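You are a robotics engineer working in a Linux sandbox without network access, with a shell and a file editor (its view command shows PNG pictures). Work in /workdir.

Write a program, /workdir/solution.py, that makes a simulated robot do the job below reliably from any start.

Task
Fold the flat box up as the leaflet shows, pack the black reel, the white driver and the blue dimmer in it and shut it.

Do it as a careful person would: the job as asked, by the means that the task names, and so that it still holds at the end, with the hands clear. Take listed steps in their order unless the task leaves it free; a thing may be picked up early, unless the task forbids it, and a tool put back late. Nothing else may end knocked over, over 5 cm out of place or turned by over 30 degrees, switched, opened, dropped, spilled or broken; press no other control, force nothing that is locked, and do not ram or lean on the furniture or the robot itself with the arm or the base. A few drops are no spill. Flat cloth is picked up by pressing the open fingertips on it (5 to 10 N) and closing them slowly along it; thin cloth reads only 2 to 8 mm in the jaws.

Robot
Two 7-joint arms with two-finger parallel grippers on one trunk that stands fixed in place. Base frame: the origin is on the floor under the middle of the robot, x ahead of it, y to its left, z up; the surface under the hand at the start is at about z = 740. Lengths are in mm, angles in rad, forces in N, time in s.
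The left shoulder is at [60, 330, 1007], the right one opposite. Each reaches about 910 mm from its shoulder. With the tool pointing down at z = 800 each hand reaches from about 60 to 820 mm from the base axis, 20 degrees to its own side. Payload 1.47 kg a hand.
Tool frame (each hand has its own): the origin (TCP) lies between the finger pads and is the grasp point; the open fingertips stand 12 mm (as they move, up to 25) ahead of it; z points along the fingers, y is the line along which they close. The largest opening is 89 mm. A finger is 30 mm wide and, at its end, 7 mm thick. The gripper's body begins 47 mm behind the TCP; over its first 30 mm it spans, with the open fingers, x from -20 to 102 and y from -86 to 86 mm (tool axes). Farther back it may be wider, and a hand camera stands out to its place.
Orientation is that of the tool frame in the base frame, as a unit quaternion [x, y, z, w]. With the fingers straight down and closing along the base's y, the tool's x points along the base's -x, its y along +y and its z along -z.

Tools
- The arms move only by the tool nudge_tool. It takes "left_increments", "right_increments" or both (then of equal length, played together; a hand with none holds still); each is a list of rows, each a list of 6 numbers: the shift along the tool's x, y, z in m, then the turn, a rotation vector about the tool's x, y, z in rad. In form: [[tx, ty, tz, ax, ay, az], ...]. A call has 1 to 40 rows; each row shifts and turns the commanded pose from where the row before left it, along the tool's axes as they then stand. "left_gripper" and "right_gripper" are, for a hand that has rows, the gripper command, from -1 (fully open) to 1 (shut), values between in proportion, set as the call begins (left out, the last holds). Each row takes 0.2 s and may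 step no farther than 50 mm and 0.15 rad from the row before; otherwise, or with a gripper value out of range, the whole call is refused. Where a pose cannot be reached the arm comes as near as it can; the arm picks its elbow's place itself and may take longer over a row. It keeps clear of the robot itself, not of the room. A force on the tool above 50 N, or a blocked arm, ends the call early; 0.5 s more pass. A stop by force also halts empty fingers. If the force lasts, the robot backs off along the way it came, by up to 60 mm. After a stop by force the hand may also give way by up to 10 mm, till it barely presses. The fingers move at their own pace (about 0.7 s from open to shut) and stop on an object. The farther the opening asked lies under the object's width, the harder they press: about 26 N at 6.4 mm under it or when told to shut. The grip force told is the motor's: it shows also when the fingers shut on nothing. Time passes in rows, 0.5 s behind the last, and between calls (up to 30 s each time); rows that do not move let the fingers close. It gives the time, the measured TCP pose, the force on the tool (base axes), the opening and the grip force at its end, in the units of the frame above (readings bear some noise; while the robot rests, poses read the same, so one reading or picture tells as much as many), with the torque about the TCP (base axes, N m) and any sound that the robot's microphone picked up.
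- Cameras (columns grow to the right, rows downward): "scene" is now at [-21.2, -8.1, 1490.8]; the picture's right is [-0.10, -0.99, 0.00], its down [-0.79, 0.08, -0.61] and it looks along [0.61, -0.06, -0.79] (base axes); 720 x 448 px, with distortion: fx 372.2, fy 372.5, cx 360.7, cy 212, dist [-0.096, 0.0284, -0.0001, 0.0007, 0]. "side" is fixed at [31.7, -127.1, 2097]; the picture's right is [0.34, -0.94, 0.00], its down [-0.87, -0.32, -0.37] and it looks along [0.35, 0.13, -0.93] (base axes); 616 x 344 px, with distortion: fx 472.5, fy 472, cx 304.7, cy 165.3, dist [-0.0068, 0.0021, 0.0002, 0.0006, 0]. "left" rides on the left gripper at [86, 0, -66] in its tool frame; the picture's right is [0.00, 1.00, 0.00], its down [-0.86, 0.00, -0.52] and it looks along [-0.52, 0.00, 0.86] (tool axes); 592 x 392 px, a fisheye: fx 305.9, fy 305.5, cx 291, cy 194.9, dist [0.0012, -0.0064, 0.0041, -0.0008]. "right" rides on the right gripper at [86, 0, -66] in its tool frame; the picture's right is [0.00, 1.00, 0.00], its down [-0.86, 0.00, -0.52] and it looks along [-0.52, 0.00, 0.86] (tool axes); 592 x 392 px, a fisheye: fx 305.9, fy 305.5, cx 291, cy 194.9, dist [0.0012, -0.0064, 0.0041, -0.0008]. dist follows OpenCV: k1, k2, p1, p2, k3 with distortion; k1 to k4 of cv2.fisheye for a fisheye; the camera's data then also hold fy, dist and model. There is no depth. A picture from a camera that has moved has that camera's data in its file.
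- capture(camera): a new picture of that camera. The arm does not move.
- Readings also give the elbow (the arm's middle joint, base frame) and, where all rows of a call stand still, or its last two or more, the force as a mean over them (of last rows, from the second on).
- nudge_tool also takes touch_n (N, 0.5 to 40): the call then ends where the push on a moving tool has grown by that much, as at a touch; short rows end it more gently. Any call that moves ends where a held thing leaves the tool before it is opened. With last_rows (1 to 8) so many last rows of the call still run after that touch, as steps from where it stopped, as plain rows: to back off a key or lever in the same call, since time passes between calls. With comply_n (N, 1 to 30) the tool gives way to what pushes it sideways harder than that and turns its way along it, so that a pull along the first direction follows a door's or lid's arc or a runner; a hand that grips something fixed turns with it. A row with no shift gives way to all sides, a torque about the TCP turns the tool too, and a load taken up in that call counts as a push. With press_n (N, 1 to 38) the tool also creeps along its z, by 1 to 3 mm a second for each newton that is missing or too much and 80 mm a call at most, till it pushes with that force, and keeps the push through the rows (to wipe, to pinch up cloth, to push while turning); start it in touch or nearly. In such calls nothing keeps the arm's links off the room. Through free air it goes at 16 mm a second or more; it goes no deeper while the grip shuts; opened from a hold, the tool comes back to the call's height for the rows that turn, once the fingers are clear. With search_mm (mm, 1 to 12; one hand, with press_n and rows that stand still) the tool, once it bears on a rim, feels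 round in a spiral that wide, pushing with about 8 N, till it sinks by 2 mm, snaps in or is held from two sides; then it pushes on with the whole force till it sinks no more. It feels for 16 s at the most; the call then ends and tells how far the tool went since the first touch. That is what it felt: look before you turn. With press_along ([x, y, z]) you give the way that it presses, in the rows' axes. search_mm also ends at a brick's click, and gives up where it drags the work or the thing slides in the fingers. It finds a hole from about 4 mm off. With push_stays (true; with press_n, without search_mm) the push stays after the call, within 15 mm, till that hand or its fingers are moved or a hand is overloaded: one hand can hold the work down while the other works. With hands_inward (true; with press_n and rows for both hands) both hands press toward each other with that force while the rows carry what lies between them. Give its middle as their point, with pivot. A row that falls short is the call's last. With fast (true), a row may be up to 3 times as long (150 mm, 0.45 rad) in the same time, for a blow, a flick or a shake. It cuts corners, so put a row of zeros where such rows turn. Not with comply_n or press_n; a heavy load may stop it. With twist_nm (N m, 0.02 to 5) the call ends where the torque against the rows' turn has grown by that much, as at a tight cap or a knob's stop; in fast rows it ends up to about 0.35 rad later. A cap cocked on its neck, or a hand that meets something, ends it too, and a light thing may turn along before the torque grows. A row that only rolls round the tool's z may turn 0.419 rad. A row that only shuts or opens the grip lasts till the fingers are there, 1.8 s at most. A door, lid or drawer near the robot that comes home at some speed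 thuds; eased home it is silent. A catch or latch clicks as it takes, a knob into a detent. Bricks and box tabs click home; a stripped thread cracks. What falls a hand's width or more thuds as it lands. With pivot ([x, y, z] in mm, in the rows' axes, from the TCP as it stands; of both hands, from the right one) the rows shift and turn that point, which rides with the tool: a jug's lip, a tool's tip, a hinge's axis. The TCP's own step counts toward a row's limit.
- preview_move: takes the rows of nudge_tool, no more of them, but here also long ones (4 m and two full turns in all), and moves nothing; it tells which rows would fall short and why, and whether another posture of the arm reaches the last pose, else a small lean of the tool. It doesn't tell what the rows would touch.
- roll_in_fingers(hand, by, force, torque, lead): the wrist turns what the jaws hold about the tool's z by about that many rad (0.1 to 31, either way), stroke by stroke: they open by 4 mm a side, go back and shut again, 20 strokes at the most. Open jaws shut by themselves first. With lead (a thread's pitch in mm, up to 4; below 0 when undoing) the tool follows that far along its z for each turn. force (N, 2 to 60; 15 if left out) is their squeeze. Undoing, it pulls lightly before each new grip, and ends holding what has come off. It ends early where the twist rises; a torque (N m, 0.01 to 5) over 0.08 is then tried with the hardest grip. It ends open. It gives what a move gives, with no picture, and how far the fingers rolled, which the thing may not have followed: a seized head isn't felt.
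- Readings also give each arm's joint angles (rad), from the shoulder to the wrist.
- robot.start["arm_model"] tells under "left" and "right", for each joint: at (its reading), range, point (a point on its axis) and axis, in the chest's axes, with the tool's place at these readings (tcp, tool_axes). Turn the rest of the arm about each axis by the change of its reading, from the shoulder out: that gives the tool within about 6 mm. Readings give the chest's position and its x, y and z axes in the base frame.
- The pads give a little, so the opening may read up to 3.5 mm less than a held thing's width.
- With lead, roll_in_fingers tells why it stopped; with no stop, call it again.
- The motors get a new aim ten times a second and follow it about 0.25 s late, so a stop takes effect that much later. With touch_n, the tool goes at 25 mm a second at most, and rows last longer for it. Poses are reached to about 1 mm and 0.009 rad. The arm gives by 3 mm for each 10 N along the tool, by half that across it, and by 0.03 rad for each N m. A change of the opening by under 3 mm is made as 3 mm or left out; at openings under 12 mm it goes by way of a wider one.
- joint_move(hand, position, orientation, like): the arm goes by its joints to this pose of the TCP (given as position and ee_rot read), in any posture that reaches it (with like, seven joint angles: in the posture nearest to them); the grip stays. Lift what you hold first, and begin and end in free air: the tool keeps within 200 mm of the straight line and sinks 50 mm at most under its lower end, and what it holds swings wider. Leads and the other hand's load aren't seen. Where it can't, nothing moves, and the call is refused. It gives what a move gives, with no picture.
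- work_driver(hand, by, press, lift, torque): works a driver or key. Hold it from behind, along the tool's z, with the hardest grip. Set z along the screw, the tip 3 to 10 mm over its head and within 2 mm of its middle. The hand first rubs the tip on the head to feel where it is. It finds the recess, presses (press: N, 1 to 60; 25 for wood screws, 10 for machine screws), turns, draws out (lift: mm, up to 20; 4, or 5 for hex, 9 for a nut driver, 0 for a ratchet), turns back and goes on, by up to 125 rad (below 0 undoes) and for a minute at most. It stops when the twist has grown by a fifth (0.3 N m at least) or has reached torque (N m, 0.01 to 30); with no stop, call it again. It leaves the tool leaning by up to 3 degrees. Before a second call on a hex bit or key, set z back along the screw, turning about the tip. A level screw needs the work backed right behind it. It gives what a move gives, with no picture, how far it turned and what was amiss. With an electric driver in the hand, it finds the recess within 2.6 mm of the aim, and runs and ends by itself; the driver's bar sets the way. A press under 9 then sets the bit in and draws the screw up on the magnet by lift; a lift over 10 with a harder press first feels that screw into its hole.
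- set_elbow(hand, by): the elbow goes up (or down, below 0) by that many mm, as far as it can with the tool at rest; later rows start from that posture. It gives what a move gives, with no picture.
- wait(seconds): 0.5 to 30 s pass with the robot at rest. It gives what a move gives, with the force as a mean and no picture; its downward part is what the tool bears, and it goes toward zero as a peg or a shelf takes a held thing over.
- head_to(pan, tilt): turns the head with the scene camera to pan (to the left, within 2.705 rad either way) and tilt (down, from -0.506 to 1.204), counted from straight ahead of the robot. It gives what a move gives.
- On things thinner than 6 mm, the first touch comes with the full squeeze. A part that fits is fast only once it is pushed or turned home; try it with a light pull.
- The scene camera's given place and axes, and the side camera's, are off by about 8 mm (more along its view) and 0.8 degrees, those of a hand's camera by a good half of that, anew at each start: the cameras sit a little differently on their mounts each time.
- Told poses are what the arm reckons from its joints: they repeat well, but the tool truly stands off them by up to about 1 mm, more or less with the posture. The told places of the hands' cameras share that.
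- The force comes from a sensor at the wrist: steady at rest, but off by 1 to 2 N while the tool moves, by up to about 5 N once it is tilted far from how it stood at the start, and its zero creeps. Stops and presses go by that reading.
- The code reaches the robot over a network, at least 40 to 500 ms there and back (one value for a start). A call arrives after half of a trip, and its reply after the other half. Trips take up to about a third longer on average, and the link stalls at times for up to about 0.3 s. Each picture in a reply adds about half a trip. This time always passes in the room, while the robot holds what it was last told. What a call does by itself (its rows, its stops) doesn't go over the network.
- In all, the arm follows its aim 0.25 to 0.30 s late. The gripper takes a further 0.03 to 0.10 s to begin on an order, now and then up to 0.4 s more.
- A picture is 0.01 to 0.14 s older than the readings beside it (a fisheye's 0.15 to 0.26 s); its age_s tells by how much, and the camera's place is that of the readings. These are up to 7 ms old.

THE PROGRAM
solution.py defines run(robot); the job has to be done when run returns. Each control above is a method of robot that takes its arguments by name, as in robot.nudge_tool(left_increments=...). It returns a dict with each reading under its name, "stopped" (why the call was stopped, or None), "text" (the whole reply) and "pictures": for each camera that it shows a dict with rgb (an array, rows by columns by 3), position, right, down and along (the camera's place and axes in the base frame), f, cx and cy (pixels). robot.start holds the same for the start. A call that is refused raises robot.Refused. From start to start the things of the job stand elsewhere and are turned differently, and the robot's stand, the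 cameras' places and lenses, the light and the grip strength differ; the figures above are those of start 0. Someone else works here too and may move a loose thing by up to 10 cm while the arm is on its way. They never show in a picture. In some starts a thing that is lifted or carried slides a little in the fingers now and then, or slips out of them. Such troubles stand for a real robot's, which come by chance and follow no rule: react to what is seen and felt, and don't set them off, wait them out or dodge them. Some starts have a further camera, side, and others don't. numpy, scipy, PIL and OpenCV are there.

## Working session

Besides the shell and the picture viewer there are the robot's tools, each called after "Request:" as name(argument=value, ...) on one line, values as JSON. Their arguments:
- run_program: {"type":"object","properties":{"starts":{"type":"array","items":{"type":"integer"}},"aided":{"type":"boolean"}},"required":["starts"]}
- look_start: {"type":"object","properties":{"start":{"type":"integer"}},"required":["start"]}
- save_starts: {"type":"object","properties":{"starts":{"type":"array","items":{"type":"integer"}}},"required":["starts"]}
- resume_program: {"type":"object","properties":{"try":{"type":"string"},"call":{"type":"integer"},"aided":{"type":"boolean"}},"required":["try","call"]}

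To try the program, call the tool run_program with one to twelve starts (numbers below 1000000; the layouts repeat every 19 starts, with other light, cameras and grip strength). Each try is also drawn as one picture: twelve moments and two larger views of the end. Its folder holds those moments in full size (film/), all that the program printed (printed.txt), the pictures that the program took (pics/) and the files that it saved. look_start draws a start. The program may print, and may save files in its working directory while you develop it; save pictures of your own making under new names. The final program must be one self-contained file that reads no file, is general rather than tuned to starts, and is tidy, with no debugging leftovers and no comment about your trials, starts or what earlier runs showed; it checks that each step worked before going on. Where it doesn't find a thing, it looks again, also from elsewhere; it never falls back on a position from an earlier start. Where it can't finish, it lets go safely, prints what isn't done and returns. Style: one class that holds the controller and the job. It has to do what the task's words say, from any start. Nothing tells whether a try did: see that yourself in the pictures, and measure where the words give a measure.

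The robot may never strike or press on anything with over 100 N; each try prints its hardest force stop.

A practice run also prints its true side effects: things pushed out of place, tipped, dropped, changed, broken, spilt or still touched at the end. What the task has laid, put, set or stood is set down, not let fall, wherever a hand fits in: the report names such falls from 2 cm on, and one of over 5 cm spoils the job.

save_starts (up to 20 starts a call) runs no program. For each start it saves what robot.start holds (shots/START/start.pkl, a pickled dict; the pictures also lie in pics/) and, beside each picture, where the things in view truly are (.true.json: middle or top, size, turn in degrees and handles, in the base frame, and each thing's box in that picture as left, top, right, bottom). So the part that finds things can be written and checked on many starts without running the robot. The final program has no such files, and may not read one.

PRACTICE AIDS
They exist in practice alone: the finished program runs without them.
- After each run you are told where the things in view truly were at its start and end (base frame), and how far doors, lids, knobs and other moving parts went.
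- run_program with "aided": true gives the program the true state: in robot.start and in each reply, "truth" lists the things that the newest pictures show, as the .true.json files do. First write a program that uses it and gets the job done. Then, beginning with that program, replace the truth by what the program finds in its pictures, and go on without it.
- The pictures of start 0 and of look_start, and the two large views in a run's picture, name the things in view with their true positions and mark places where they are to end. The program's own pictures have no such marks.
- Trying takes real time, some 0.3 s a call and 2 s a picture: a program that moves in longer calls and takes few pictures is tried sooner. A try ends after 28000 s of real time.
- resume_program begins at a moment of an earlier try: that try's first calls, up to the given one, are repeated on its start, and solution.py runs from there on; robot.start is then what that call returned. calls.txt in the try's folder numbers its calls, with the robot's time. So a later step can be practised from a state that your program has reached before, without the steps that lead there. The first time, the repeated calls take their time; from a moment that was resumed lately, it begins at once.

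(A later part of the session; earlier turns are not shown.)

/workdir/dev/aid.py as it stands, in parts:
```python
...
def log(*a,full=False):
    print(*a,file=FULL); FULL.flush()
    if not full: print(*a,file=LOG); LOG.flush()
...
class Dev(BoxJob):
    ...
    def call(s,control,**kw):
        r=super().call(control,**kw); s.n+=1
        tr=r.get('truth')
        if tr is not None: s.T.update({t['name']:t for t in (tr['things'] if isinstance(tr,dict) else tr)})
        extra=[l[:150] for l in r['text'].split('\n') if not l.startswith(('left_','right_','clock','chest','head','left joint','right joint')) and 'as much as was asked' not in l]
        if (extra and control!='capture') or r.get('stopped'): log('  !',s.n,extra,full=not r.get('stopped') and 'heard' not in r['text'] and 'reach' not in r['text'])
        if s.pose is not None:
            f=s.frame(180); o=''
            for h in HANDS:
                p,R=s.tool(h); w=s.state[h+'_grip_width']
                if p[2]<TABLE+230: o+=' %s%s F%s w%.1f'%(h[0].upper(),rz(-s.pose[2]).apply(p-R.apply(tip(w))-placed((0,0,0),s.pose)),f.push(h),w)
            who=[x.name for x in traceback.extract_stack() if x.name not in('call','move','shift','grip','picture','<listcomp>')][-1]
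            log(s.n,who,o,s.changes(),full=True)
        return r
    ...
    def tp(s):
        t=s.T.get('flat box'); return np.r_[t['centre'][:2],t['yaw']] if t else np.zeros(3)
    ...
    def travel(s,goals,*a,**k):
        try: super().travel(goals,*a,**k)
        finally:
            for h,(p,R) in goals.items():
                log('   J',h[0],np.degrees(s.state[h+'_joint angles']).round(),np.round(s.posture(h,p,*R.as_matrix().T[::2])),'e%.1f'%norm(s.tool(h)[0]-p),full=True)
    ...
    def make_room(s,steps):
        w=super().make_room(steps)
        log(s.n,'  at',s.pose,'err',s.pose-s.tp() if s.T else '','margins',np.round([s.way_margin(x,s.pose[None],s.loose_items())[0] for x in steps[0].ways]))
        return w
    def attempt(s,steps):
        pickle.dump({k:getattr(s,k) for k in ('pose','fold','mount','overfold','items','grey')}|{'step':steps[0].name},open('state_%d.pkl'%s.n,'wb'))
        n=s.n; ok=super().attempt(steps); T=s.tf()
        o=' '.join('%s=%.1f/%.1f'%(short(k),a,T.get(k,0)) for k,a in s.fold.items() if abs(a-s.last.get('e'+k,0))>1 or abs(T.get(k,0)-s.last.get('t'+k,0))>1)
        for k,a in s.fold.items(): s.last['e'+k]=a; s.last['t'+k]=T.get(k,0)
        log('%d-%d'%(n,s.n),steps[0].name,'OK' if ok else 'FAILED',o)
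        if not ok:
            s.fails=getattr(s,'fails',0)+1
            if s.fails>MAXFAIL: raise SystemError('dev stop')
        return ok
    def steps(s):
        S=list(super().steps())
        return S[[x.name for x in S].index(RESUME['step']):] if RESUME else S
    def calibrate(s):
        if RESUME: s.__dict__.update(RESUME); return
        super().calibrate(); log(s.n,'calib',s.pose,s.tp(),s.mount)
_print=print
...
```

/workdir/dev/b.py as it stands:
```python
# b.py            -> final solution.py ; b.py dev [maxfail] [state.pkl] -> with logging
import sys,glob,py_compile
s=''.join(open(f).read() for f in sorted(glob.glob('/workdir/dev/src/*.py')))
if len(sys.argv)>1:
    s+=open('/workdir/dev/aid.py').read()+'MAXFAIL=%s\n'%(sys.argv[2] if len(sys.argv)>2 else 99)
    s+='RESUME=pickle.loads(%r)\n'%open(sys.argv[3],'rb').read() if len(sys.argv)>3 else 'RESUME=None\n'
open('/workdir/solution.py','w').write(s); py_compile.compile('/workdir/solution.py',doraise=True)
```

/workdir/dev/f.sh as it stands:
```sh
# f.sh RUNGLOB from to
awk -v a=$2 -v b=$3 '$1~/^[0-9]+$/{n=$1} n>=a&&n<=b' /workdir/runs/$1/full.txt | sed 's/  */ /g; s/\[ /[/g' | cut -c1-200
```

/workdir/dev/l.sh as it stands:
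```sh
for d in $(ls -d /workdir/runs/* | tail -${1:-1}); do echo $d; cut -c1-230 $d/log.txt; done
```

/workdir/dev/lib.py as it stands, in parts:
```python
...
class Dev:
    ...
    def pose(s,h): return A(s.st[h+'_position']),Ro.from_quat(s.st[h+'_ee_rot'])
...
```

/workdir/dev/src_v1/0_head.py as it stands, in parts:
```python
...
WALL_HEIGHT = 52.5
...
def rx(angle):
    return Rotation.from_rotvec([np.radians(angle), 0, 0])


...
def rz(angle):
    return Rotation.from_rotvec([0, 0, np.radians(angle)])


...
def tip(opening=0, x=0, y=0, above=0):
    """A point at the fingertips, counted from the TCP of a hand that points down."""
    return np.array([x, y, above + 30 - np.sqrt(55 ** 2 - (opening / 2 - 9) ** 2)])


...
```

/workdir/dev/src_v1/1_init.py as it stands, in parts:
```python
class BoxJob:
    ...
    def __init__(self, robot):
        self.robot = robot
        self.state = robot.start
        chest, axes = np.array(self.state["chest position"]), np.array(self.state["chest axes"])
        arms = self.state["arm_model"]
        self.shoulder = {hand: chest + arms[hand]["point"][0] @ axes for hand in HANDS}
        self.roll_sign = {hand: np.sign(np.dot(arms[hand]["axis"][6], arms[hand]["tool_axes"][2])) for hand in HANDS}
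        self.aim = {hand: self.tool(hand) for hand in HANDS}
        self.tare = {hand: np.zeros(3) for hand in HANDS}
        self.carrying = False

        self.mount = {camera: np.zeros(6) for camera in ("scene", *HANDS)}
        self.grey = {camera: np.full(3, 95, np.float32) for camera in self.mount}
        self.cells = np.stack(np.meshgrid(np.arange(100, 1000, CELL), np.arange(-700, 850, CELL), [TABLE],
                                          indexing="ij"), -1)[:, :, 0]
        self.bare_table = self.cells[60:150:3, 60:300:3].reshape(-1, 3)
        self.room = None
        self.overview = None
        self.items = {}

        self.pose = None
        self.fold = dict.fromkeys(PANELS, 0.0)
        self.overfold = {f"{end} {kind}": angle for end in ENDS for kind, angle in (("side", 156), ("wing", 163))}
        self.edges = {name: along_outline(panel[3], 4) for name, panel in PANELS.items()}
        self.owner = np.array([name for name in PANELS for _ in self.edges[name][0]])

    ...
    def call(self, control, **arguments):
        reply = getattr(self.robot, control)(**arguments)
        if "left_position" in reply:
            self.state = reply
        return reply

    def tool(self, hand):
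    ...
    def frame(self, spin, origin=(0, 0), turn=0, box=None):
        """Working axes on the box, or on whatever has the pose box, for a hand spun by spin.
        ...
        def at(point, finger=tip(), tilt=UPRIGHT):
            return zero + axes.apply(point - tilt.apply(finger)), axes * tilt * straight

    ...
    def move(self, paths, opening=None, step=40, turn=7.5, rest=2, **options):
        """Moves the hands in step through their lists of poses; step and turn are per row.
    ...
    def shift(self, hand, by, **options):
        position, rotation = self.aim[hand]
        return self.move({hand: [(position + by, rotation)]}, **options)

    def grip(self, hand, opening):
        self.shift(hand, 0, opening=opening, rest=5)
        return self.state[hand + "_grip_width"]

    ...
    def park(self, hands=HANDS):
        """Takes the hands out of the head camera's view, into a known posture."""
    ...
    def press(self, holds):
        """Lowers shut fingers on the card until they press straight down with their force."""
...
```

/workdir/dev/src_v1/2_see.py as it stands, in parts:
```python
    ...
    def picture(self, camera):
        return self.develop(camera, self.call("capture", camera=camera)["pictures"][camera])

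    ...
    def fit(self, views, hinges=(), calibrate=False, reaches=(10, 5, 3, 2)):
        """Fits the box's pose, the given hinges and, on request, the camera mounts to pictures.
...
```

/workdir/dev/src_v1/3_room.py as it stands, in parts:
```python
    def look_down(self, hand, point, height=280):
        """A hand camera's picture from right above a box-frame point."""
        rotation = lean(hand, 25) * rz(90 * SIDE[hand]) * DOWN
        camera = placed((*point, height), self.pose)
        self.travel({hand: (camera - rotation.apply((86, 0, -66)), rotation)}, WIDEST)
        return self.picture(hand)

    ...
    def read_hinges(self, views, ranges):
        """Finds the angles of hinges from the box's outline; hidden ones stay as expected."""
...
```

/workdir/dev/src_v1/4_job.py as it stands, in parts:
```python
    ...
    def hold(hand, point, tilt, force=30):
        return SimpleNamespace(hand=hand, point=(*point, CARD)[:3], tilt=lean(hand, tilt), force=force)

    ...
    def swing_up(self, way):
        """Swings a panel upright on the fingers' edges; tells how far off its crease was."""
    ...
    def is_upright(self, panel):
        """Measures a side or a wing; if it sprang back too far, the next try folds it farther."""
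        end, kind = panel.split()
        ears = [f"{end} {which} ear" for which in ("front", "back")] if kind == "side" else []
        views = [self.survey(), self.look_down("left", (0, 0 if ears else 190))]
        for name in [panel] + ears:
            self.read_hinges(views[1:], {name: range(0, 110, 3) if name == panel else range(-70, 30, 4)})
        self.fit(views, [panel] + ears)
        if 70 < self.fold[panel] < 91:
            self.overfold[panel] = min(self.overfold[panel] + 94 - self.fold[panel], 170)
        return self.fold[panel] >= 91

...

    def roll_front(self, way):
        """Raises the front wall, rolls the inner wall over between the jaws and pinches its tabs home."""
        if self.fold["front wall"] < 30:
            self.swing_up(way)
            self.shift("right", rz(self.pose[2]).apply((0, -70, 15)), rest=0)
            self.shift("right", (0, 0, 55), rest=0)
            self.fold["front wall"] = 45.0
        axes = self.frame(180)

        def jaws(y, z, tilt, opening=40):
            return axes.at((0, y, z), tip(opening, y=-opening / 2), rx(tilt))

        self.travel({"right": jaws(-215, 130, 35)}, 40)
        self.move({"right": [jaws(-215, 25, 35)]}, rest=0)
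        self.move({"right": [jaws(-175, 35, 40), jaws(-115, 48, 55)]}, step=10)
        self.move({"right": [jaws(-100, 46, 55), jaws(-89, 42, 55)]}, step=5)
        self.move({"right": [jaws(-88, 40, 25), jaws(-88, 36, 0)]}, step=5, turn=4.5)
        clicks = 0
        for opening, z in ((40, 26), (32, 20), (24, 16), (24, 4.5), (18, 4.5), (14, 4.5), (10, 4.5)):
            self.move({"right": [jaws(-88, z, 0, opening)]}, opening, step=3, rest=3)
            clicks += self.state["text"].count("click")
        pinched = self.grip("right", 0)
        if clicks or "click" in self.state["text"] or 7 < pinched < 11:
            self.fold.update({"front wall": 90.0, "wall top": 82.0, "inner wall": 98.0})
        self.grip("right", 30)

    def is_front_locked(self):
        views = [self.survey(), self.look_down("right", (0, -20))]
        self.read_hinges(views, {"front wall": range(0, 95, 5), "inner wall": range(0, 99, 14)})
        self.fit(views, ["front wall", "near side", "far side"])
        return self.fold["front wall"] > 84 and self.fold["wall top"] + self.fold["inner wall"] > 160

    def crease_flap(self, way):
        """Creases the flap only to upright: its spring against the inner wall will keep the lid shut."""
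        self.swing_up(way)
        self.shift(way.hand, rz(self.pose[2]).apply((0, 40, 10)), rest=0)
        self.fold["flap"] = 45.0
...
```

```bash
cd /workdir; tail -14 runs/020_start7/log.txt | sed 's/  */ /g'; sh dev/f.sh 031_start7 247 470 | grep -E "WT=|IW="; sh dev/f.sh 031_start7 377 391;  sh dev/f.sh 031_start7 441 464
```

```text
1 261s h: L[-1.8 58. 24. ] e[ 1.8 -2. 7.7] F[-1. -0.7 19.5] w0.0 R[ 0.5 -76.8 40.6] e[-0. -0.1 0. ] F[0.5 0.7 0.2] w23.4 | box[461, 23, 741] y5 t0
 ! 2 nudge_tool ['stopped in row 7 (right hand): the held thing left the tool; the commanded pose is now the measured one']
2 263s low: R[ -0.5 -63.5 4.2] e[0. 0. 0.] F[-1. 0.9 0. ] w26.2 | box[461, 24, 742] y5 t0 FW=88.8 IW=63.3 LFE=89.6 RFE=89.6 WT=96.1
4 265s w18: R[ -0.6 -69. 4.9] e[-0.5 0.8 0.3] F[-1. 2.6 -0.4] w21.7 | box[462, 23, 742] y5 t0 IW=82.3 WT=83.2
11.3
5 267s w14: R[ -0.1 -73.4 4.8] e[-0.1 0.4 0.2] F[-0.6 2.7 -0.1] w16.4 | box[462, 23, 741] y5 t0 IW=97.6 WT=73.7
7.3
6 269s w10: R[ 0.1 -78.3 4.5] e[ 0.1 -0.2 0. ] F[-0.3 -0.9 0.2] w10.1 | box[462, 24, 741] y5 t0 FW=89.6 IW=99.9 WT=79.5
2.9
 ! 7 nudge_tool ['heard: click, click']
7 271s pinch: R[ 0.1 -78.4 4.4] e[-0.1 -0.1 -0.1] F[-3.1 -1.8 7. ] w9.1 | WT=80.8
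26.1
8 282s pinch: R[ 0.3 -78.5 4.4] e[-0. -0.2 -0.1] F[-0.5 0.2 0.3] w9.1 | box[462, 24, 742] y5 t0
10 284s open: R[ 0. -78.4 4.4] e[0. 0. 0.] F[0.1 0.4 0.3] w24.5 | box[462, 24, 741] y5 t0 IW=98.2
257 rise L[-116.8 243.5 109. ] F[-0. -0.1 -0. ] w45.5 R[33.8 191.3 119.3] F[0.1 -0.1 0.4] w0.0 WT=80
369 rise R[-0.3 -80.9 11. ] F[0.2 -0.2 -0.1] w29.0 WT=81 IW=98
377 travel R[-93.5 -312.3 91.8] F[0.3 0.5 -0.2] w88.9 
 J r [-7. -20. 16. 159. 8. 41. 2.] [248. 53. 8.] e0.8
378 pick R[-93.5 -312.3 91.8] F[-0. -0. -0.] w88.9 
379 pick R[-97.4 -313.6 67.4] F[0.2 -0.2 0.1] w73.8 
380 pick R[-96.6 -312.5 6.6] F[-0.1 0.1 -0.4] w73.8 
381 pick R[-96.6 -313.6 2.5] F[0. 0.1 -0. ] w56.0 
382 carry R[-96.4 -312.8 71.2] F[0.4 0.1 0.7] w56.0 
383 travel R[-97.4 -313.4 70.6] F[-0.1 -0.3 0.5] w56.0 
 J r [-9. -19. 18. 160. 10. 38. -3.] [242. 51. 4.] e0.9
384 travel R[-32.1 26.8 70.4] F[-0.2 0.3 -0. ] w56.0 
 J r [16. 23. 35. 115. -18. 47. 57.] [449. 58. 45.] e1.6
385 track R[-32.1 26.8 70.4] F[-0. -0. -0.] w56.0 
386 track R[-32.1 26.8 70.4] F[-0. -0. -0.] w56.0 
387 pack R[-33.4 27.8 54.6] F[0.1 -0.6 -0.2] w56.0 
 ! 388 []
388 set_down R[-32.6 28.2 5.4] F[0.3 -0. -0.6] w56.0 
389 set_down R[-33.8 28.1 8.3] F[0.4 -0. -0.3] w68.9 
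390 rise R[-33.3 28. 121.3] F[0.2 -0.1 -0.1] w68.9 
391 travel 
 J r [-3. -37. -22. 139. -14. 77. -108.] [347. 88. -122.] e2.3
441 track R[-0. -80.8 109.3] F[0.2 -0.4 0.2] w0.0 
442 press R[-0.4 -81. 61.1] F[0.7 -0.5 -0. ] w0.0 
443 press R[-0.1 -80.7 56.5] F[2.2 -0.2 -5.1] w0.0 [441. 31. 3.]
444 press R[-0.2 -80.1 55.6] F[2.7 0.2 -12.2] w0.0 
445 press R[-0.2 -80.6 55.6] F[-0.1 -0.4 -12.3] w0.0 
446 shut L[0.1 251.6 91.9] F[0.1 -0.2 -0.1] w0.0 R[-0.2 -80.6 55.6] F[0.1 -0.5 -12.3] w0.0 
447 shut L[-0.1 -20.3 128.8] F[-0. -0.4 -0.6] w0.0 R[-0.2 -80.6 55.6] F[0.1 -0.5 -12.3] w0.0 L=54
448 shut L[-0.3 41.8 92.3] F[-0.2 0.1 -1.2] w80.8 R[-0.3 -80.6 55.6] F[0.1 -0.5 -12.4] w0.0 BW=91
449 shut L[-0.2 54.5 61.8] F[0.4 -0.6 -1.1] w80.8 R[-0.1 -80.6 55.7] F[0.1 -0.6 -12.3] w0.0 L=62
450 shut L[-0. 54.7 61.7] F[-0. -0.6 -1.1] w80.8 R[0. -122.7 89.6] F[0.1 -0.5 -0.1] w0.0 
451 shut L[-0.8 51.9 57.2] F[-0.2 0. -1.2] w80.8 R[0.1 -122.8 89.5] F[0.1 -0.5 -0.1] w0.0 L=70 [441. 30. 3.]
452 shut L[-1. 52. 56.7] F[-0. -0.2 -0.3] w80.5 R[-0.3 -91.7 79. ] F[0.7 -0.1 -0.5] w0.0 BW=88 L=73 F=67
453 insist L[0.1 53.5 57.5] F[0.6 -2.6 -0.4] w80.8 R[0.5 -76.9 73.3] F[0.8 2.8 -0.6] w0.0 BW=86 FBE=92 NBE=92 L=75 F=93 [441. 31. 3.]
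454 insist L[0.1 53.6 57.5] F[0.7 -2.8 -0.7] w80.8 R[0.4 -76.5 73.3] F[-0.3 2.7 -0.4] w0.0 F=94
455 shut L[1.3 50.6 54.8] F[-0.1 -3.2 -1.8] w80.1 R[-0.1 -75.9 63.9] F[-0.5 2.5 -0.3] w0.0 L=79 F=102 [442. 29. 3.]
456 shut L[1. 49.5 53.4] F[-0.1 -3. -5.8] w81.2 R[-0.8 -76.6 58.2] F[0.4 2.8 1.5] w0.0 BW=86 FBE=91 NBE=90 L=82 [442. 30. 3.]
 ! 457 ['stopped in row 4 (left hand): the held thing left the tool; the commanded pose is now the measured one']
457 shut L[-0.3 49.2 50.7] F[0.7 -1.1 -2.2] w80.1 R[-0.7 -88.7 61.5] F[0.5 -1.1 -0. ] w0.0 L=84 F=91 [441. 29. 3.]
458 shut L[0.6 50.2 51. ] F[0.6 0.4 -1.8] w80.1 R[0.2 -103.2 62.5] F[0.5 -0.9 -0. ] w0.0 
459 shut L[-0.2 49. 44.8] F[0.3 0.2 -0.3] w79.4 R[0.2 -103.1 62.5] F[0.4 -0.9 -0.1] w0.0 BW=88 FBE=90 NBE=90 L=93 F=87
460 shut L[0.1 63.1 59.1] F[0.2 0.2 0.3] w79.4 R[0.3 -103.1 62.5] F[0.5 -0.9 -0.1] w0.0 
461 rise L[-0.1 63.8 124.9] F[0.3 -0.1 0.4] w79.4 R[0.2 -103. 62.4] F[0.6 -0.9 -0. ] w0.0 
462 rise L[0.2 63.7 124.6] F[0.3 0.1 0.3] w79.4 R[-0.7 -102.8 124.6] F[0.3 -0.6 -0. ] w0.0 
463 travel 
 J l [6. -40. -28. 138. -18. 79. -103.] [347. 88. 122.] e0.0
 J r [-11. -36. -16. 139. -10. 76. -111.] [347. 88. -122.] e0.4
464 park 
```

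```bash
cd /workdir; cat > dev/ed.py <<'E'
import glob
def rep(a,b,n=1):
    fs=[f for f in sorted(glob.glob('/workdir/dev/src/*.py')) if a in open(f).read()]
    assert fs, 'not found: '+a[:70]
    assert n is None or sum(open(f).read().count(a) for f in fs)==n, 'count: '+a[:70]
    for f in fs: s=open(f).read(); open(f,'w').write(s.replace(a,b))
def method(name,text):
    import re
    for f in sorted(glob.glob('/workdir/dev/src/*.py')):
        s=open(f).read(); m=re.search(r'(    @staticmethod\n)?    def %s\('%name,s) 
        while m and s[m.start()-1:m.start()] not in ('\n',''): m=re.compile(r'(    @staticmethod\n)?    def %s\('%name).search(s,m.end())
        if m:
            e=re.compile(r'^(    def |    @|    # ---|\ndef )',re.M).search(s,m.end()); e=e.start() if e else len(s)
            open(f,'w').write(s[:m.start()]+(text.strip('\n')+'\n\n' if text else '')+s[e:]); return
    raise KeyError(name)
E
python3 - <<'E'
import sys; sys.path.insert(0,'dev')
from ed import *
rep('''            self.state = reply
''','''            self.state = reply
        self.clicks += sum(line.count("click") for line in reply["text"].splitlines() if line.startswith("heard"))
''')
rep('''        self.carrying = False

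        self.mount''','''        self.carrying = False
        self.clicks = 0

        self.mount''')
method('roll_front','''
    def roll_front(self, way):
        """Raises the front wall, rolls the inner wall over between the jaws and presses its tabs home."""
        if self.fold["front wall"] < 30:
            self.swing_up(way)
            self.shift("right", rz(self.pose[2]).apply((0, -70, 15)), rest=0)
            self.shift("right", (0, 0, 55), rest=0)
            self.fold["front wall"] = 45.0
        axes = self.frame(180)

        def jaws(y, z, tilt, opening=40):
            return axes.at((0, y, z), tip(opening, y=-opening / 2), rx(tilt))

        lower = 12 if self.fold["wall top"] + self.fold["inner wall"] > 40 else 0
        self.travel({"right": jaws(-215, 130, 35)}, 40)
        self.move({"right": [jaws(-215, 25, 35)]}, rest=0)
        self.move({"right": [jaws(-175, 35 - lower, 40), jaws(-115, 48 - 1.5 * lower, 55)]}, step=10)
        self.move({"right": [jaws(-100, 46 - lower, 55), jaws(-89, 42, 55)]}, step=5)
        self.move({"right": [jaws(-88, 40, 25), jaws(-88, 36, 0)]}, step=5, turn=4.5)
        for opening, z in ((40, 26), (32, 20), (24, 16), (24, 4.5), (18, 4.5), (14, 4.5), (10, 4.5), (0, 4.5)):
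            self.move({"right": [jaws(-88, z, 0, max(opening, 10))]}, opening, step=3, rest=3)
        self.fold.update({"front wall": 90.0, "wall top": 85.0, "inner wall": 95.0})
        self.grip("right", 30)
        self.move({"right": [axes.at((0, -80, WALL_HEIGHT + 15))]}, step=15, rest=0)
        self.grip("right", 0)
        self.press([self.hold("right", (0, -80, WALL_HEIGHT + 1), 0, 22)])
        self.call("wait", seconds=5)
''')
method('is_front_locked','''
    def is_front_locked(self):
        self.park()
        views = [self.picture("scene"), self.look_down("right", (0, -20))]
        if self.clicks < 2:
            self.read_hinges(views, {"front wall": range(0, 91, 6), "wall top": range(0, 86, 17),
                                     "inner wall": range(0, 96, 19)})
        self.fit(views, ["front wall"])
        return self.clicks >= 2 and self.fold["front wall"] > 84
''')
rep('''        if 70 < self.fold[panel] < 91:
            self.overfold[panel] = min(self.overfold[panel] + 94 - self.fold[panel], 170)
        return self.fold[panel] >= 91''','''        if self.fold[panel] > 70:
            self.overfold[panel] = min(self.overfold[panel] + (93 if ears else 89) - self.fold[panel], 170)
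        return self.fold[panel] >= 89.5''')
E
python3 - <<'E'
p='/workdir/dev/aid.py'; s=open(p).read()
s=s.replace("full=not r.get('stopped') and 'heard'","full=(not r.get('stopped') or not extra or 'held thing' in r['text'] and not s.carrying) and 'heard'")
s=s.replace("for x in steps[0].ways]))","for x in steps[0].ways]),full=True)")
s=s.replace("s.tp(),s.mount)","s.tp())")
s=s.replace("'items','grey')","'items','grey','clicks')")
s=s.replace("log('%d-%d'%(n,s.n),steps[0].name,'OK' if ok else 'FAILED',o)","log('%d-%d'%(n,s.n),steps[0].name.split()[-1],'' if ok else 'FAILED',o)").replace("'%s=%.1f/%.1f'","'%s%.0f/%.0f'")
open(p,'w').write(s)
E
python3 dev/b.py dev 2
```

```text
(no output)
```

Request:
run_program(starts=[0,1,2,8], aided=true)

```text
start 0: the program ran to its end; ended at 385 s after 153 calls; force stops 0; side effects: none; picture: runs/032_start0/film.png
truly, at the start (base frame, mm): flat box middle [503.0, 103.0, 741.0], turned 34.0 degrees; black reel middle [529.0, -162.0, 748.0], turned -102.0 degrees; flat box inside top [503.0, 105.0, 743.0], turned 34.0 degrees; white driver middle [731.0, -273.0, 749.0], turned 161.0 degrees; blue dimmer middle [632.0, -182.0, 749.0], turned -84.0 degrees; flat box back wall middle [442.0, 196.0, 741.0], turned to -0.0 degrees (shut 90.0, open 0.0); flat box left back ear middle [354.0, 136.0, 741.0], turned to 0.0 degrees (shut 90.0, open 0.0); flat box left side middle [415.0, 44.0, 741.0], turned to 0.0 degrees (shut 90.0, open 0.0); flat box right back ear middle [530.0, 254.0, 741.0], turned to 0.0 degrees (shut 90.0, open 0.0); flat box right side middle [592.0, 162.0, 741.0], turned to -0.0 degrees (shut 90.0, open 0.0); flat box lid middle [383.0, 284.0, 741.0], turned to -0.0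 degrees (shut 90.0, open 0.0); flat box left lid wing middle [301.0, 233.0, 741.0], turned to 0.0 degrees (shut 90.0, open 0.0); flat box front wall middle [565.0, 11.0, 741.0], turned to -0.0 degrees (shut 90.0, open 0.0); flat box left front ear middle [478.0, -49.0, 741.0], turned to -0.0 degrees (shut 90.0, open 0.0); flat box right lid wing middle [461.0, 340.0, 741.0], turned to 0.0 degrees (shut 90.0, open 0.0); flat box wall top middle [581.0, -12.0, 741.0], turned to -0.0 degrees (shut 90.0, open 0.0)
truly, at the end (base frame, mm): flat box middle [505.0, 104.0, 742.0], turned 35.0 degrees; black reel middle [529.0, -162.0, 748.0], turned -102.0 degrees; flat box inside top [504.0, 106.0, 743.0], turned 35.0 degrees; white driver middle [731.0, -273.0, 749.0], turned 161.0 degrees; blue dimmer middle [632.0, -182.0, 749.0], turned -84.0 degrees; flat box left back ear middle [365.0, 133.0, 768.0], turned to -40.8 degrees (shut 90.0, open 0.0); flat box back wall middle [441.0, 195.0, 742.0], turned to -0.4 degrees (shut 90.0, open 0.0); flat box right back ear middle [503.0, 201.0, 767.0], turned to 96.5 degrees (shut 90.0, open 0.0); flat box left side middle [440.0, 58.0, 766.0], turned to 94.9 degrees (shut 90.0, open 0.0); flat box lid middle [380.0, 282.0, 741.0], turned to 0.3 degrees (shut 90.0, open 0.0); flat box right side middle [572.0, 151.0, 766.0], turned to 89.0 degrees (shut 90.0, open 0.0); flat box left lid wing middle [299.0, 229.0, 742.0], turned to 0.0 degrees (shut 90.0, open 0.0); flat box right lid wing middle [456.0, 340.0, 742.0], turned to 0.0 degrees (shut 90.0, open 0.0); flat box left front ear middle [485.0, -39.0, 768.0], turned to -40.8 degrees (shut 90.0, open 0.0); flat box front wall middle [569.0, 13.0, 742.0], turned to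 0.1 degrees (shut 90.0, open 0.0); flat box lid flap middle [321.0, 364.0, 741.0], turned to 0.0 degrees (shut 90.0, open 0.0)
truly, parts that move: flat box back wall turns from 90 (shut) to 0 (open) degrees: -0 at the start, -0.6 to -0 on the way, -0.4 at the end; flat box left back ear turns from 90 (shut) to 0 (open) degrees: 0 at the start, -71.9 to 0 on the way, -40.8 at the end; flat box left side turns from 90 (shut) to 0 (open) degrees: 0 at the start, 0 to 158.7 on the way, 94.9 at the end; flat box right back ear turns from 90 (shut) to 0 (open) degrees: 0 at the start, -76 to 162.2 on the way, 96.5 at the end; flat box right side turns from 90 (shut) to 0 (open) degrees: -0 at the start, -0 to 160 on the way, 89 at the end; flat box lid turns from 90 (shut) to 0 (open) degrees: -0 at the start, -0 to 0.4 on the way, 0.3 at the end; flat box left lid wing turns from 90 (shut) to 0 (open) degrees: 0 at the start, 0 to 0 on the way, 0 at the end; flat box front wall turns from 90 (shut) to 0 (open) degrees: -0 at the start, -0 to 0.1 on the way, 0.1 at the end

start 1: the program ran to its end; ended at 380 s after 160 calls; force stops 0; side effects: none; picture: runs/032_start1/film.png
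truly, at the start (base frame, mm): flat box middle [441.0, 150.0, 741.0], turned 38.0 degrees; black reel middle [597.0, -192.0, 748.0], turned -163.0 degrees; flat box inside top [440.0, 151.0, 743.0], turned 38.0 degrees; white driver middle [440.0, -182.0, 749.0], turned 159.0 degrees; blue dimmer middle [323.0, -46.0, 749.0], turned -60.0 degrees; flat box back wall middle [373.0, 238.0, 741.0], turned to -0.0 degrees (shut 90.0, open 0.0); flat box right side middle [525.0, 215.0, 741.0], turned to -0.0 degrees (shut 90.0, open 0.0); flat box left side middle [357.0, 85.0, 741.0], turned to 0.0 degrees (shut 90.0, open 0.0); flat box right back ear middle [457.0, 302.0, 741.0], turned to 0.0 degrees (shut 90.0, open 0.0); flat box left back ear middle [289.0, 172.0, 741.0], turned to 0.0 degrees (shut 90.0, open 0.0); flat box front wall middle [509.0, 62.0, 741.0], turned to -0.0 degrees (shut 90.0, open 0.0); box leaflet middle [703.0, 209.0, 873.0], turned -80.0 degrees; flat box wall top middle [526.0, 40.0, 741.0], turned to -0.0 degrees (shut 90.0, open 0.0); flat box right front ear middle [593.0, 126.0, 741.0], turned to -0.0 degrees (shut 90.0, open 0.0); flat box left front ear middle [426.0, -4.0, 741.0], turned to -0.0 degrees (shut 90.0, open 0.0); flat box lid middle [308.0, 322.0, 741.0], turned to -0.0 degrees (shut 90.0, open 0.0)
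truly, at the end (base frame, mm): flat box middle [442.0, 152.0, 742.0], turned 38.0 degrees; black reel middle [597.0, -192.0, 748.0], turned -163.0 degrees; flat box inside top [441.0, 153.0, 743.0], turned 38.0 degrees; white driver middle [440.0, -182.0, 749.0], turned 159.0 degrees; blue dimmer middle [323.0, -46.0, 749.0], turned -60.0 degrees; flat box left back ear middle [302.0, 175.0, 768.0], turned to -40.5 degrees (shut 90.0, open 0.0); flat box back wall middle [374.0, 240.0, 742.0], turned to -0.6 degrees (shut 90.0, open 0.0); flat box right back ear middle [437.0, 248.0, 767.0], turned to 96.9 degrees (shut 90.0, open 0.0); flat box left side middle [380.0, 103.0, 766.0], turned to 94.9 degrees (shut 90.0, open 0.0); flat box lid middle [309.0, 324.0, 741.0], turned to 0.5 degrees (shut 90.0, open 0.0); flat box right side middle [507.0, 202.0, 766.0], turned to 89.2 degrees (shut 90.0, open 0.0); flat box left lid wing middle [232.0, 268.0, 742.0], turned to 0.0 degrees (shut 90.0, open 0.0); flat box right lid wing middle [383.0, 385.0, 742.0], turned to 0.0 degrees (shut 90.0, open 0.0); flat box left front ear middle [429.0, 8.0, 768.0], turned to -40.5 degrees (shut 90.0, open 0.0); flat box front wall middle [511.0, 64.0, 742.0], turned to 0.1 degrees (shut 90.0, open 0.0); flat box lid flap middle [247.0, 404.0, 741.0], turned to -0.0 degrees (shut 90.0, open 0.0)
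truly, parts that move: flat box back wall turns from 90 (shut) to 0 (open) degrees: -0 at the start, -0.8 to -0 on the way, -0.6 at the end; flat box right side turns from 90 (shut) to 0 (open) degrees: -0 at the start, -0 to 160.2 on the way, 89.2 at the end; flat box left side turns from 90 (shut) to 0 (open) degrees: 0 at the start, 0 to 158.6 on the way, 94.9 at the end; flat box right back ear turns from 90 (shut) to 0 (open) degrees: 0 at the start, -76.5 to 162.7 on the way, 96.9 at the end; flat box left back ear turns from 90 (shut) to 0 (open) degrees: 0 at the start, -71.4 to 0 on the way, -40.5 at the end; flat box front wall turns from 90 (shut) to 0 (open) degrees: -0 at the start, -0 to 0.2 on the way, 0.1 at the end; flat box wall top turns from 90 (shut) to 0 (open) degrees: -0 at the start, -0 to 0.2 on the way, 0.2 at the end; flat box right front ear turns from 90 (shut) to 0 (open) degrees: -0 at the start, -76.5 to -0 on the way, -43.7 at the end

start 2: the program ran to its end; ended at 1332 s after 529 calls; force stops 0; side effects: none; picture: runs/032_start2/film.png
truly, at the start (base frame, mm): flat box middle [369.0, 78.0, 741.0], turned -9.0 degrees; black reel middle [276.0, -172.0, 748.0], turned -74.0 degrees; flat box inside top [369.0, 80.0, 743.0], turned -9.0 degrees; white driver middle [387.0, -237.0, 749.0], turned -73.0 degrees; blue dimmer middle [533.0, -76.0, 749.0], turned 178.0 degrees; flat box right side middle [474.0, 62.0, 741.0], turned to 0.0 degrees (shut 90.0, open 0.0); flat box right back ear middle [490.0, 171.0, 741.0], turned to 0.0 degrees (shut 90.0, open 0.0); box leaflet middle [647.0, 192.0, 873.0], turned -98.0 degrees; flat box right front ear middle [457.0, -49.0, 741.0], turned to -0.0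 degrees (shut 90.0, open 0.0); flat box back wall middle [386.0, 188.0, 741.0], turned to -0.0 degrees (shut 90.0, open 0.0); flat box front wall middle [352.0, -32.0, 741.0], turned to -0.0 degrees (shut 90.0, open 0.0); flat box wall top middle [348.0, -60.0, 741.0], turned to -0.0 degrees (shut 90.0, open 0.0); flat box left side middle [264.0, 94.0, 741.0], turned to 0.0 degrees (shut 90.0, open 0.0); flat box inner wall middle [344.0, -87.0, 741.0], turned to 0.0 degrees (shut 90.0, open 0.0); flat box right lid wing middle [497.0, 282.0, 741.0], turned to 0.0 degrees (shut 90.0, open 0.0); flat box left back ear middle [281.0, 203.0, 741.0], turned to 0.0 degrees (shut 90.0, open 0.0)
truly, at the end (base frame, mm): flat box middle [395.0, 103.0, 741.0], turned 11.0 degrees; black reel middle [358.0, 125.0, 751.0], turned -63.0 degrees; flat box inside top [394.0, 105.0, 743.0], turned 11.0 degrees; white driver middle [401.0, 68.0, 752.0], turned -168.0 degrees; blue dimmer middle [421.0, 139.0, 752.0], turned 12.0 degrees; flat box wall top middle [411.0, 21.0, 791.0], turned to 88.8 degrees (shut 90.0, open 0.0); flat box lid flap middle [409.0, 29.0, 768.0], turned to 86.3 degrees (shut 90.0, open 0.0); flat box lid middle [393.0, 110.0, 789.0], turned to 93.4 degrees (shut 90.0, open 0.0); flat box inner wall middle [410.0, 25.0, 766.0], turned to 90.4 degrees (shut 90.0, open 0.0); flat box front wall middle [412.0, 18.0, 766.0], turned to 89.4 degrees (shut 90.0, open 0.0); flat box left front ear middle [360.0, 11.0, 765.0], turned to 89.6 degrees (shut 90.0, open 0.0); flat box right front ear middle [462.0, 31.0, 765.0], turned to 89.6 degrees (shut 90.0, open 0.0); flat box left lid wing middle [319.0, 92.0, 770.0], turned to 93.2 degrees (shut 90.0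, open 0.0); flat box left side middle [315.0, 87.0, 766.0], turned to 91.5 degrees (shut 90.0, open 0.0); flat box right lid wing middle [467.0, 122.0, 770.0], turned to 95.8 degrees (shut 90.0, open 0.0); flat box right side middle [474.0, 119.0, 766.0], turned to 91.5 degrees (shut 90.0, open 0.0)
truly, parts that move: flat box right side turns from 90 (shut) to 0 (open) degrees: 0 at the start, 0 to 159.4 on the way, 91.5 at the end; flat box right back ear turns from 90 (shut) to 0 (open) degrees: 0 at the start, -74 to 161.9 on the way, 89.5 at the end; flat box right front ear turns from 90 (shut) to 0 (open) degrees: -0 at the start, -74 to 161 on the way, 89.6 at the end; flat box back wall turns from 90 (shut) to 0 (open) degrees: -0 at the start, -1 to 90.6 on the way, 87.5 at the end; flat box front wall turns from 90 (shut) to 0 (open) degrees: -0 at the start, -0 to 90.7 on the way, 89.4 at the end; flat box wall top turns from 90 (shut) to 0 (open) degrees: -0 at the start, -0 to 98.5 on the way, 88.8 at the end; flat box left side turns from 90 (shut) to 0 (open) degrees: 0 at the start, 0 to 157.9 on the way, 91.5 at the end; flat box inner wall turns from 90 (shut) to 0 (open) degrees: 0 at the start, 0 to 107.8 on the way, 90.4 at the end
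While trying to fold up the far wing: something is under the holding finger
The box is folded, packed and shut.

start 8: the program ran to its end; ended at 1422 s after 580 calls; force stops 1, the hardest at 65 N; side effects: none; picture: runs/032_start8/film.png
truly, at the start (base frame, mm): flat box middle [485.0, 221.0, 741.0], turned 21.0 degrees; black reel middle [461.0, -184.0, 748.0], turned 150.0 degrees; flat box inside top [484.0, 223.0, 743.0], turned 21.0 degrees; white driver middle [448.0, -22.0, 749.0], turned -168.0 degrees; blue dimmer middle [703.0, -60.0, 749.0], turned -64.0 degrees; flat box left back ear middle [346.0, 287.0, 741.0], turned to 0.0 degrees (shut 90.0, open 0.0); flat box left side middle [386.0, 183.0, 741.0], turned to 0.0 degrees (shut 90.0, open 0.0); flat box back wall middle [445.0, 325.0, 741.0], turned to -0.0 degrees (shut 90.0, open 0.0); flat box left front ear middle [426.0, 78.0, 741.0], turned to -0.0 degrees (shut 90.0, open 0.0); flat box left lid wing middle [316.0, 393.0, 741.0], turned to 0.0 degrees (shut 90.0, open 0.0); flat box inner wall middle [544.0, 66.0, 741.0], turned to -0.0 degrees (shut 90.0, open 0.0); flat box lid middle [407.0, 424.0, 741.0], turned to -0.0 degrees (shut 90.0, open 0.0); flat box wall top middle [535.0, 91.0, 741.0], turned to -0.0 degrees (shut 90.0, open 0.0); flat box right back ear middle [544.0, 363.0, 741.0], turned to 0.0 degrees (shut 90.0, open 0.0); flat box front wall middle [525.0, 117.0, 741.0], turned to -0.0 degrees (shut 90.0, open 0.0); flat box right side middle [584.0, 259.0, 741.0], turned to -0.0 degrees (shut 90.0, open 0.0)
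truly, at the end (base frame, mm): flat box middle [445.0, 105.0, 741.0], turned -4.0 degrees; black reel middle [417.0, 136.0, 751.0], turned 146.0 degrees; flat box inside top [445.0, 107.0, 743.0], turned -4.0 degrees; white driver middle [443.0, 71.0, 752.0], turned 176.0 degrees; blue dimmer middle [482.0, 134.0, 752.0], turned -4.0 degrees; flat box wall top middle [440.0, 22.0, 791.0], turned to 88.9 degrees (shut 90.0, open 0.0); flat box lid flap middle [441.0, 30.0, 768.0], turned to 86.5 degrees (shut 90.0, open 0.0); flat box lid middle [446.0, 112.0, 789.0], turned to 93.2 degrees (shut 90.0, open 0.0); flat box inner wall middle [440.0, 26.0, 766.0], turned to 90.3 degrees (shut 90.0, open 0.0); flat box front wall middle [440.0, 18.0, 766.0], turned to 89.4 degrees (shut 90.0, open 0.0); flat box left front ear middle [389.0, 25.0, 765.0], turned to 89.6 degrees (shut 90.0, open 0.0); flat box right front ear middle [492.0, 19.0, 765.0], turned to 89.6 degrees (shut 90.0, open 0.0); flat box right lid wing middle [520.0, 104.0, 771.0], turned to 95.9 degrees (shut 90.0, open 0.0); flat box left lid wing middle [370.0, 114.0, 771.0], turned to 94.7 degrees (shut 90.0, open 0.0); flat box left side middle [365.0, 110.0, 766.0], turned to 91.6 degrees (shut 90.0, open 0.0); flat box right side middle [526.0, 100.0, 766.0], turned to 91.6 degrees (shut 90.0, open 0.0)
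truly, parts that move: flat box left back ear turns from 90 (shut) to 0 (open) degrees: 0 at the start, -71.5 to 163.5 on the way, 89.8 at the end; flat box left side turns from 90 (shut) to 0 (open) degrees: 0 at the start, 0 to 158.6 on the way, 91.6 at the end; flat box back wall turns from 90 (shut) to 0 (open) degrees: -0 at the start, -0.7 to 90.6 on the way, 87.5 at the end; flat box left front ear turns from 90 (shut) to 0 (open) degrees: -0 at the start, -71.6 to 165.3 on the way, 89.6 at the end; flat box left lid wing turns from 90 (shut) to 0 (open) degrees: 0 at the start, 0 to 164.4 on the way, 94.7 at the end; flat box inner wall turns from 90 (shut) to 0 (open) degrees: -0 at the start, -0 to 109 on the way, 90.3 at the end; flat box lid turns from 90 (shut) to 0 (open) degrees: -0 at the start, -0 to 93.2 on the way, 93.2 at the end; flat box wall top turns from 90 (shut) to 0 (open) degrees: -0 at the start, -0 to 98.6 on the way, 88.9 at the end
While trying to raise the back wall: the fingers missed the edge of the back wall
While trying to shut the lid: stopped in row 34 (left hand): the force on the tool passed its limit at 65 N (the readings are from after the stop); the commanded pose is now the measured one
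The box is folded, packed and shut.
```

```bash
cd /workdir; sh dev/l.sh 4 | sed 's/  */ /g'
```

```text
/workdir/runs/032_start0
24 calib [504. 103.1 33.7] [503. 103. 34.]
24-54 side NS93/95 NFE-38/-41 NBE-39/-41
54-88 side FS95/96 FFE-46/-44 FBE-45/-44
88-111 ear FAILED FS89/90 FBE-36/94
111-132 ear FAILED FBE-36/96
132-153 ear FAILED 
Traceback (most recent call last):
 File "solution.py", line 1335, in run
 try: j.run()
 ~~~~~^^
 File "solution.py", line 1256, in run
 if not any(self.attempt([step for step in todo if step.ways or step is todo[0]]) for _ in range(4)):
 ~~~^^^^^^^^^^^^^^^^^^^^^^^^^^^^^^^^^^^^^^^^^^^^^^^^^^^^^^^^^^^^^^^^^^^^^^^^^^^^^^^^^^^^^^^^^
 File "solution.py", line 1256, in <genexpr>
 if not any(self.attempt([step for step in todo if step.ways or step is todo[0]]) for _ in range(4)):
 ~~~~~~~~~~~~^^^^^^^^^^^^^^^^^^^^^^^^^^^^^^^^^^^^^^^^^^^^^^^^^^^^^^^^^
 File "solution.py", line 1321, in attempt
 if s.fails>MAXFAIL: raise SystemError('dev stop')
 ^^^^^^^^^^^^^^^^^^^^^^^^^^^^^
SystemError: dev stop

end 384.5
/workdir/runs/032_start1
24 calib [440.7 149.6 37.9] [441. 150. 38.]
24-57 side NS94/95 NFE-39/-40 NBE-38/-41
57-91 side FS95/96 FFE-46/-44 FBE-44/-44
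91-113 ear FAILED FS88/90 FBE-44/93
113-138 ear FAILED FBE-44/96
138-160 ear FAILED 
Traceback (most recent call last):
 File "solution.py", line 1335, in run
 try: j.run()
 ~~~~~^^
 File "solution.py", line 1256, in run
 if not any(self.attempt([step for step in todo if step.ways or step is todo[0]]) for _ in range(4)):
 ~~~^^^^^^^^^^^^^^^^^^^^^^^^^^^^^^^^^^^^^^^^^^^^^^^^^^^^^^^^^^^^^^^^^^^^^^^^^^^^^^^^^^^^^^^^^
 File "solution.py", line 1256, in <genexpr>
 if not any(self.attempt([step for step in todo if step.ways or step is todo[0]]) for _ in range(4)):
 ~~~~~~~~~~~~^^^^^^^^^^^^^^^^^^^^^^^^^^^^^^^^^^^^^^^^^^^^^^^^^^^^^^^^^
 File "solution.py", line 1321, in attempt
 if s.fails>MAXFAIL: raise SystemError('dev stop')
 ^^^^^^^^^^^^^^^^^^^^^^^^^^^^^
SystemError: dev stop

end 379.5
/workdir/runs/032_start2
23 calib [368.3 77.3 -8.5] [369. 78. -9.]
24 slide [368.3 77.4 -8.5] -> [392.3 149.4 -6. ]
23-69 side NS93/94 NFE-38/-39 NBE-36/-39
71 slide [396.7 147.8 -5.4] -> [348.7 63.8 18. ]
69-117 side FS94/95 FFE-44/-42 FBE-42/-42
117-137 ear FS88/89 FBE92/92
139 slide [350.9 70.2 13.5] -> [382.9 70.2 6. ]
137-173 ear NS88/90 NBE92/93
175 slide [384.4 71.3 6.7] -> [376.4 107.3 -12. ]
173-214 ear FS91/92 FFE92/93
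214-237 ear NS91/92 NFE92/92
 ! 277 ['heard: click, click']
237-290 over FW88/89 WT85/89 IW95/90 NFE92/90 FFE92/90
290-322 wing NWg91/94
324 slide [386.3 104.3 -8.1] -> [386.3 104.3 12. ]
PRINT While trying to fold up the far wing: something is under the holding finger
322-334 wing FAILED 
336 slide [386.2 104.4 -8. ] -> [386.2 104.4 12. ]
334-379 wing FWg95/96
379-408 flap F42/46
408-436 wall BW39/41 L20/14 F42/52
436-456 reel 
456-476 driver 
476-497 dimmer 
497-529 lid BW86/88 L92/93 F88/86 NBE92/90 FBE92/90
PRINT The box is folded, packed and shut.
end 1331.2
/workdir/runs/032_start8
 ! 2 ['the right forearm leant on something, up to 18 N', 'stops so far: 1', 'stopped in row 11 (right hand): the arm was blocked (forearm on something outside); the commanded pose is now the measured one']
 ! 4 ['the right forearm leant on something, up to 52 N', 'hardest press of base, trunk or arm so far: 51 N', 'stops so far: 2', 'stopped (right hand): the arm was blocked (forearm on something outside); the commanded pose is now
 ! 14 ['the right forearm leant on something, up to 64 N', 'hardest press of base, trunk or arm so far: 60 N', 'stops so far: 3', 'stopped in row 5 (right hand): the arm was blocked (forearm on something outside); the commanded p
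26 calib [485.1 221.1 20.9] [485. 221. 21.]
27 slide [485.1 221.1 20.9] -> [525.1 197.1 24. ]
26-72 side NS94/95 NFE-39/-41 NBE-39/-41
72-107 side FS95/96 FFE-45/-44 FBE-44/-44
109 slide [527. 201.7 25. ] -> [431. 285.7 -12. ]
 ! 123 ['the right forearm leant on something, up to 34 N', 'hardest press of base, trunk or arm so far: 60 N', 'stops so far: 4', 'stopped in row 18 (right hand): the arm was blocked; the commanded pose is now the measured one']
126 slide [455.5 277.2 -1.4] -> [439.5 217.2 -18. ]
107-160 ear FS89/90 FBE92/94
160-181 ear NS92/90 NBE92/93
 ! 192 ['hardest press of base, trunk or arm so far: 60 N', 'stops so far: 4']
196 slide [446. 223.5 -15.3] -> [470. 103.5 -12. ]
181-233 ear FS91/92 FFE92/93
233-256 ear NS89/90 NFE92/95
 ! 297 ['heard: click, click', 'hardest press of base, trunk or arm so far: 60 N', 'stops so far: 4']
 ! 307 ['the right forearm leant on something, up to 31 N', 'hardest press of base, trunk or arm so far: 60 N', 'stops so far: 5', 'stopped in row 14 (right hand): the arm was blocked (forearm on something outside); the commanded
256-312 over FW87/89 WT85/89 IW95/90 NFE92/90 FFE92/90
312-343 wing NWg93/96
345 slide [477.5 115.6 -13.3] -> [429.5 115.6 0. ]
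343-388 wing FWg95/97
388-417 flap F45/44
PRINT While trying to raise the back wall: the fingers missed the edge of the back wall
417-441 wall FAILED F45/52
441-467 wall BW26/29 L35/31
 ! 481 ['hardest press of base, trunk or arm so far: 60 N', 'stops so far: 5']
467-487 reel 
 ! 501 ['hardest press of base, trunk or arm so far: 60 N', 'stops so far: 5']
487-507 driver 
 ! 521 ['hardest press of base, trunk or arm so far: 60 N', 'stops so far: 5']
507-527 dimmer 
 ! 539 ['hardest press of base, trunk or arm so far: 60 N', 'stops so far: 6, the hardest at 65 N', 'stopped in row 34 (left hand): the force on the tool passed its limit at 65 N (the readings are from after the stop); the comman
PRINT While trying to shut the lid: stopped in row 34 (left hand): the force on the tool passed its limit at 65 N (the readings are from after the stop); the commanded pose is now the measured one
527-546 lid FAILED BW30/31 L34/31 F56/52 NS89/92
546-580 lid BW88/88 L91/93 F88/86 NBE92/90 FBE92/90
PRINT The box is folded, packed and shut.
end 1422.0
```

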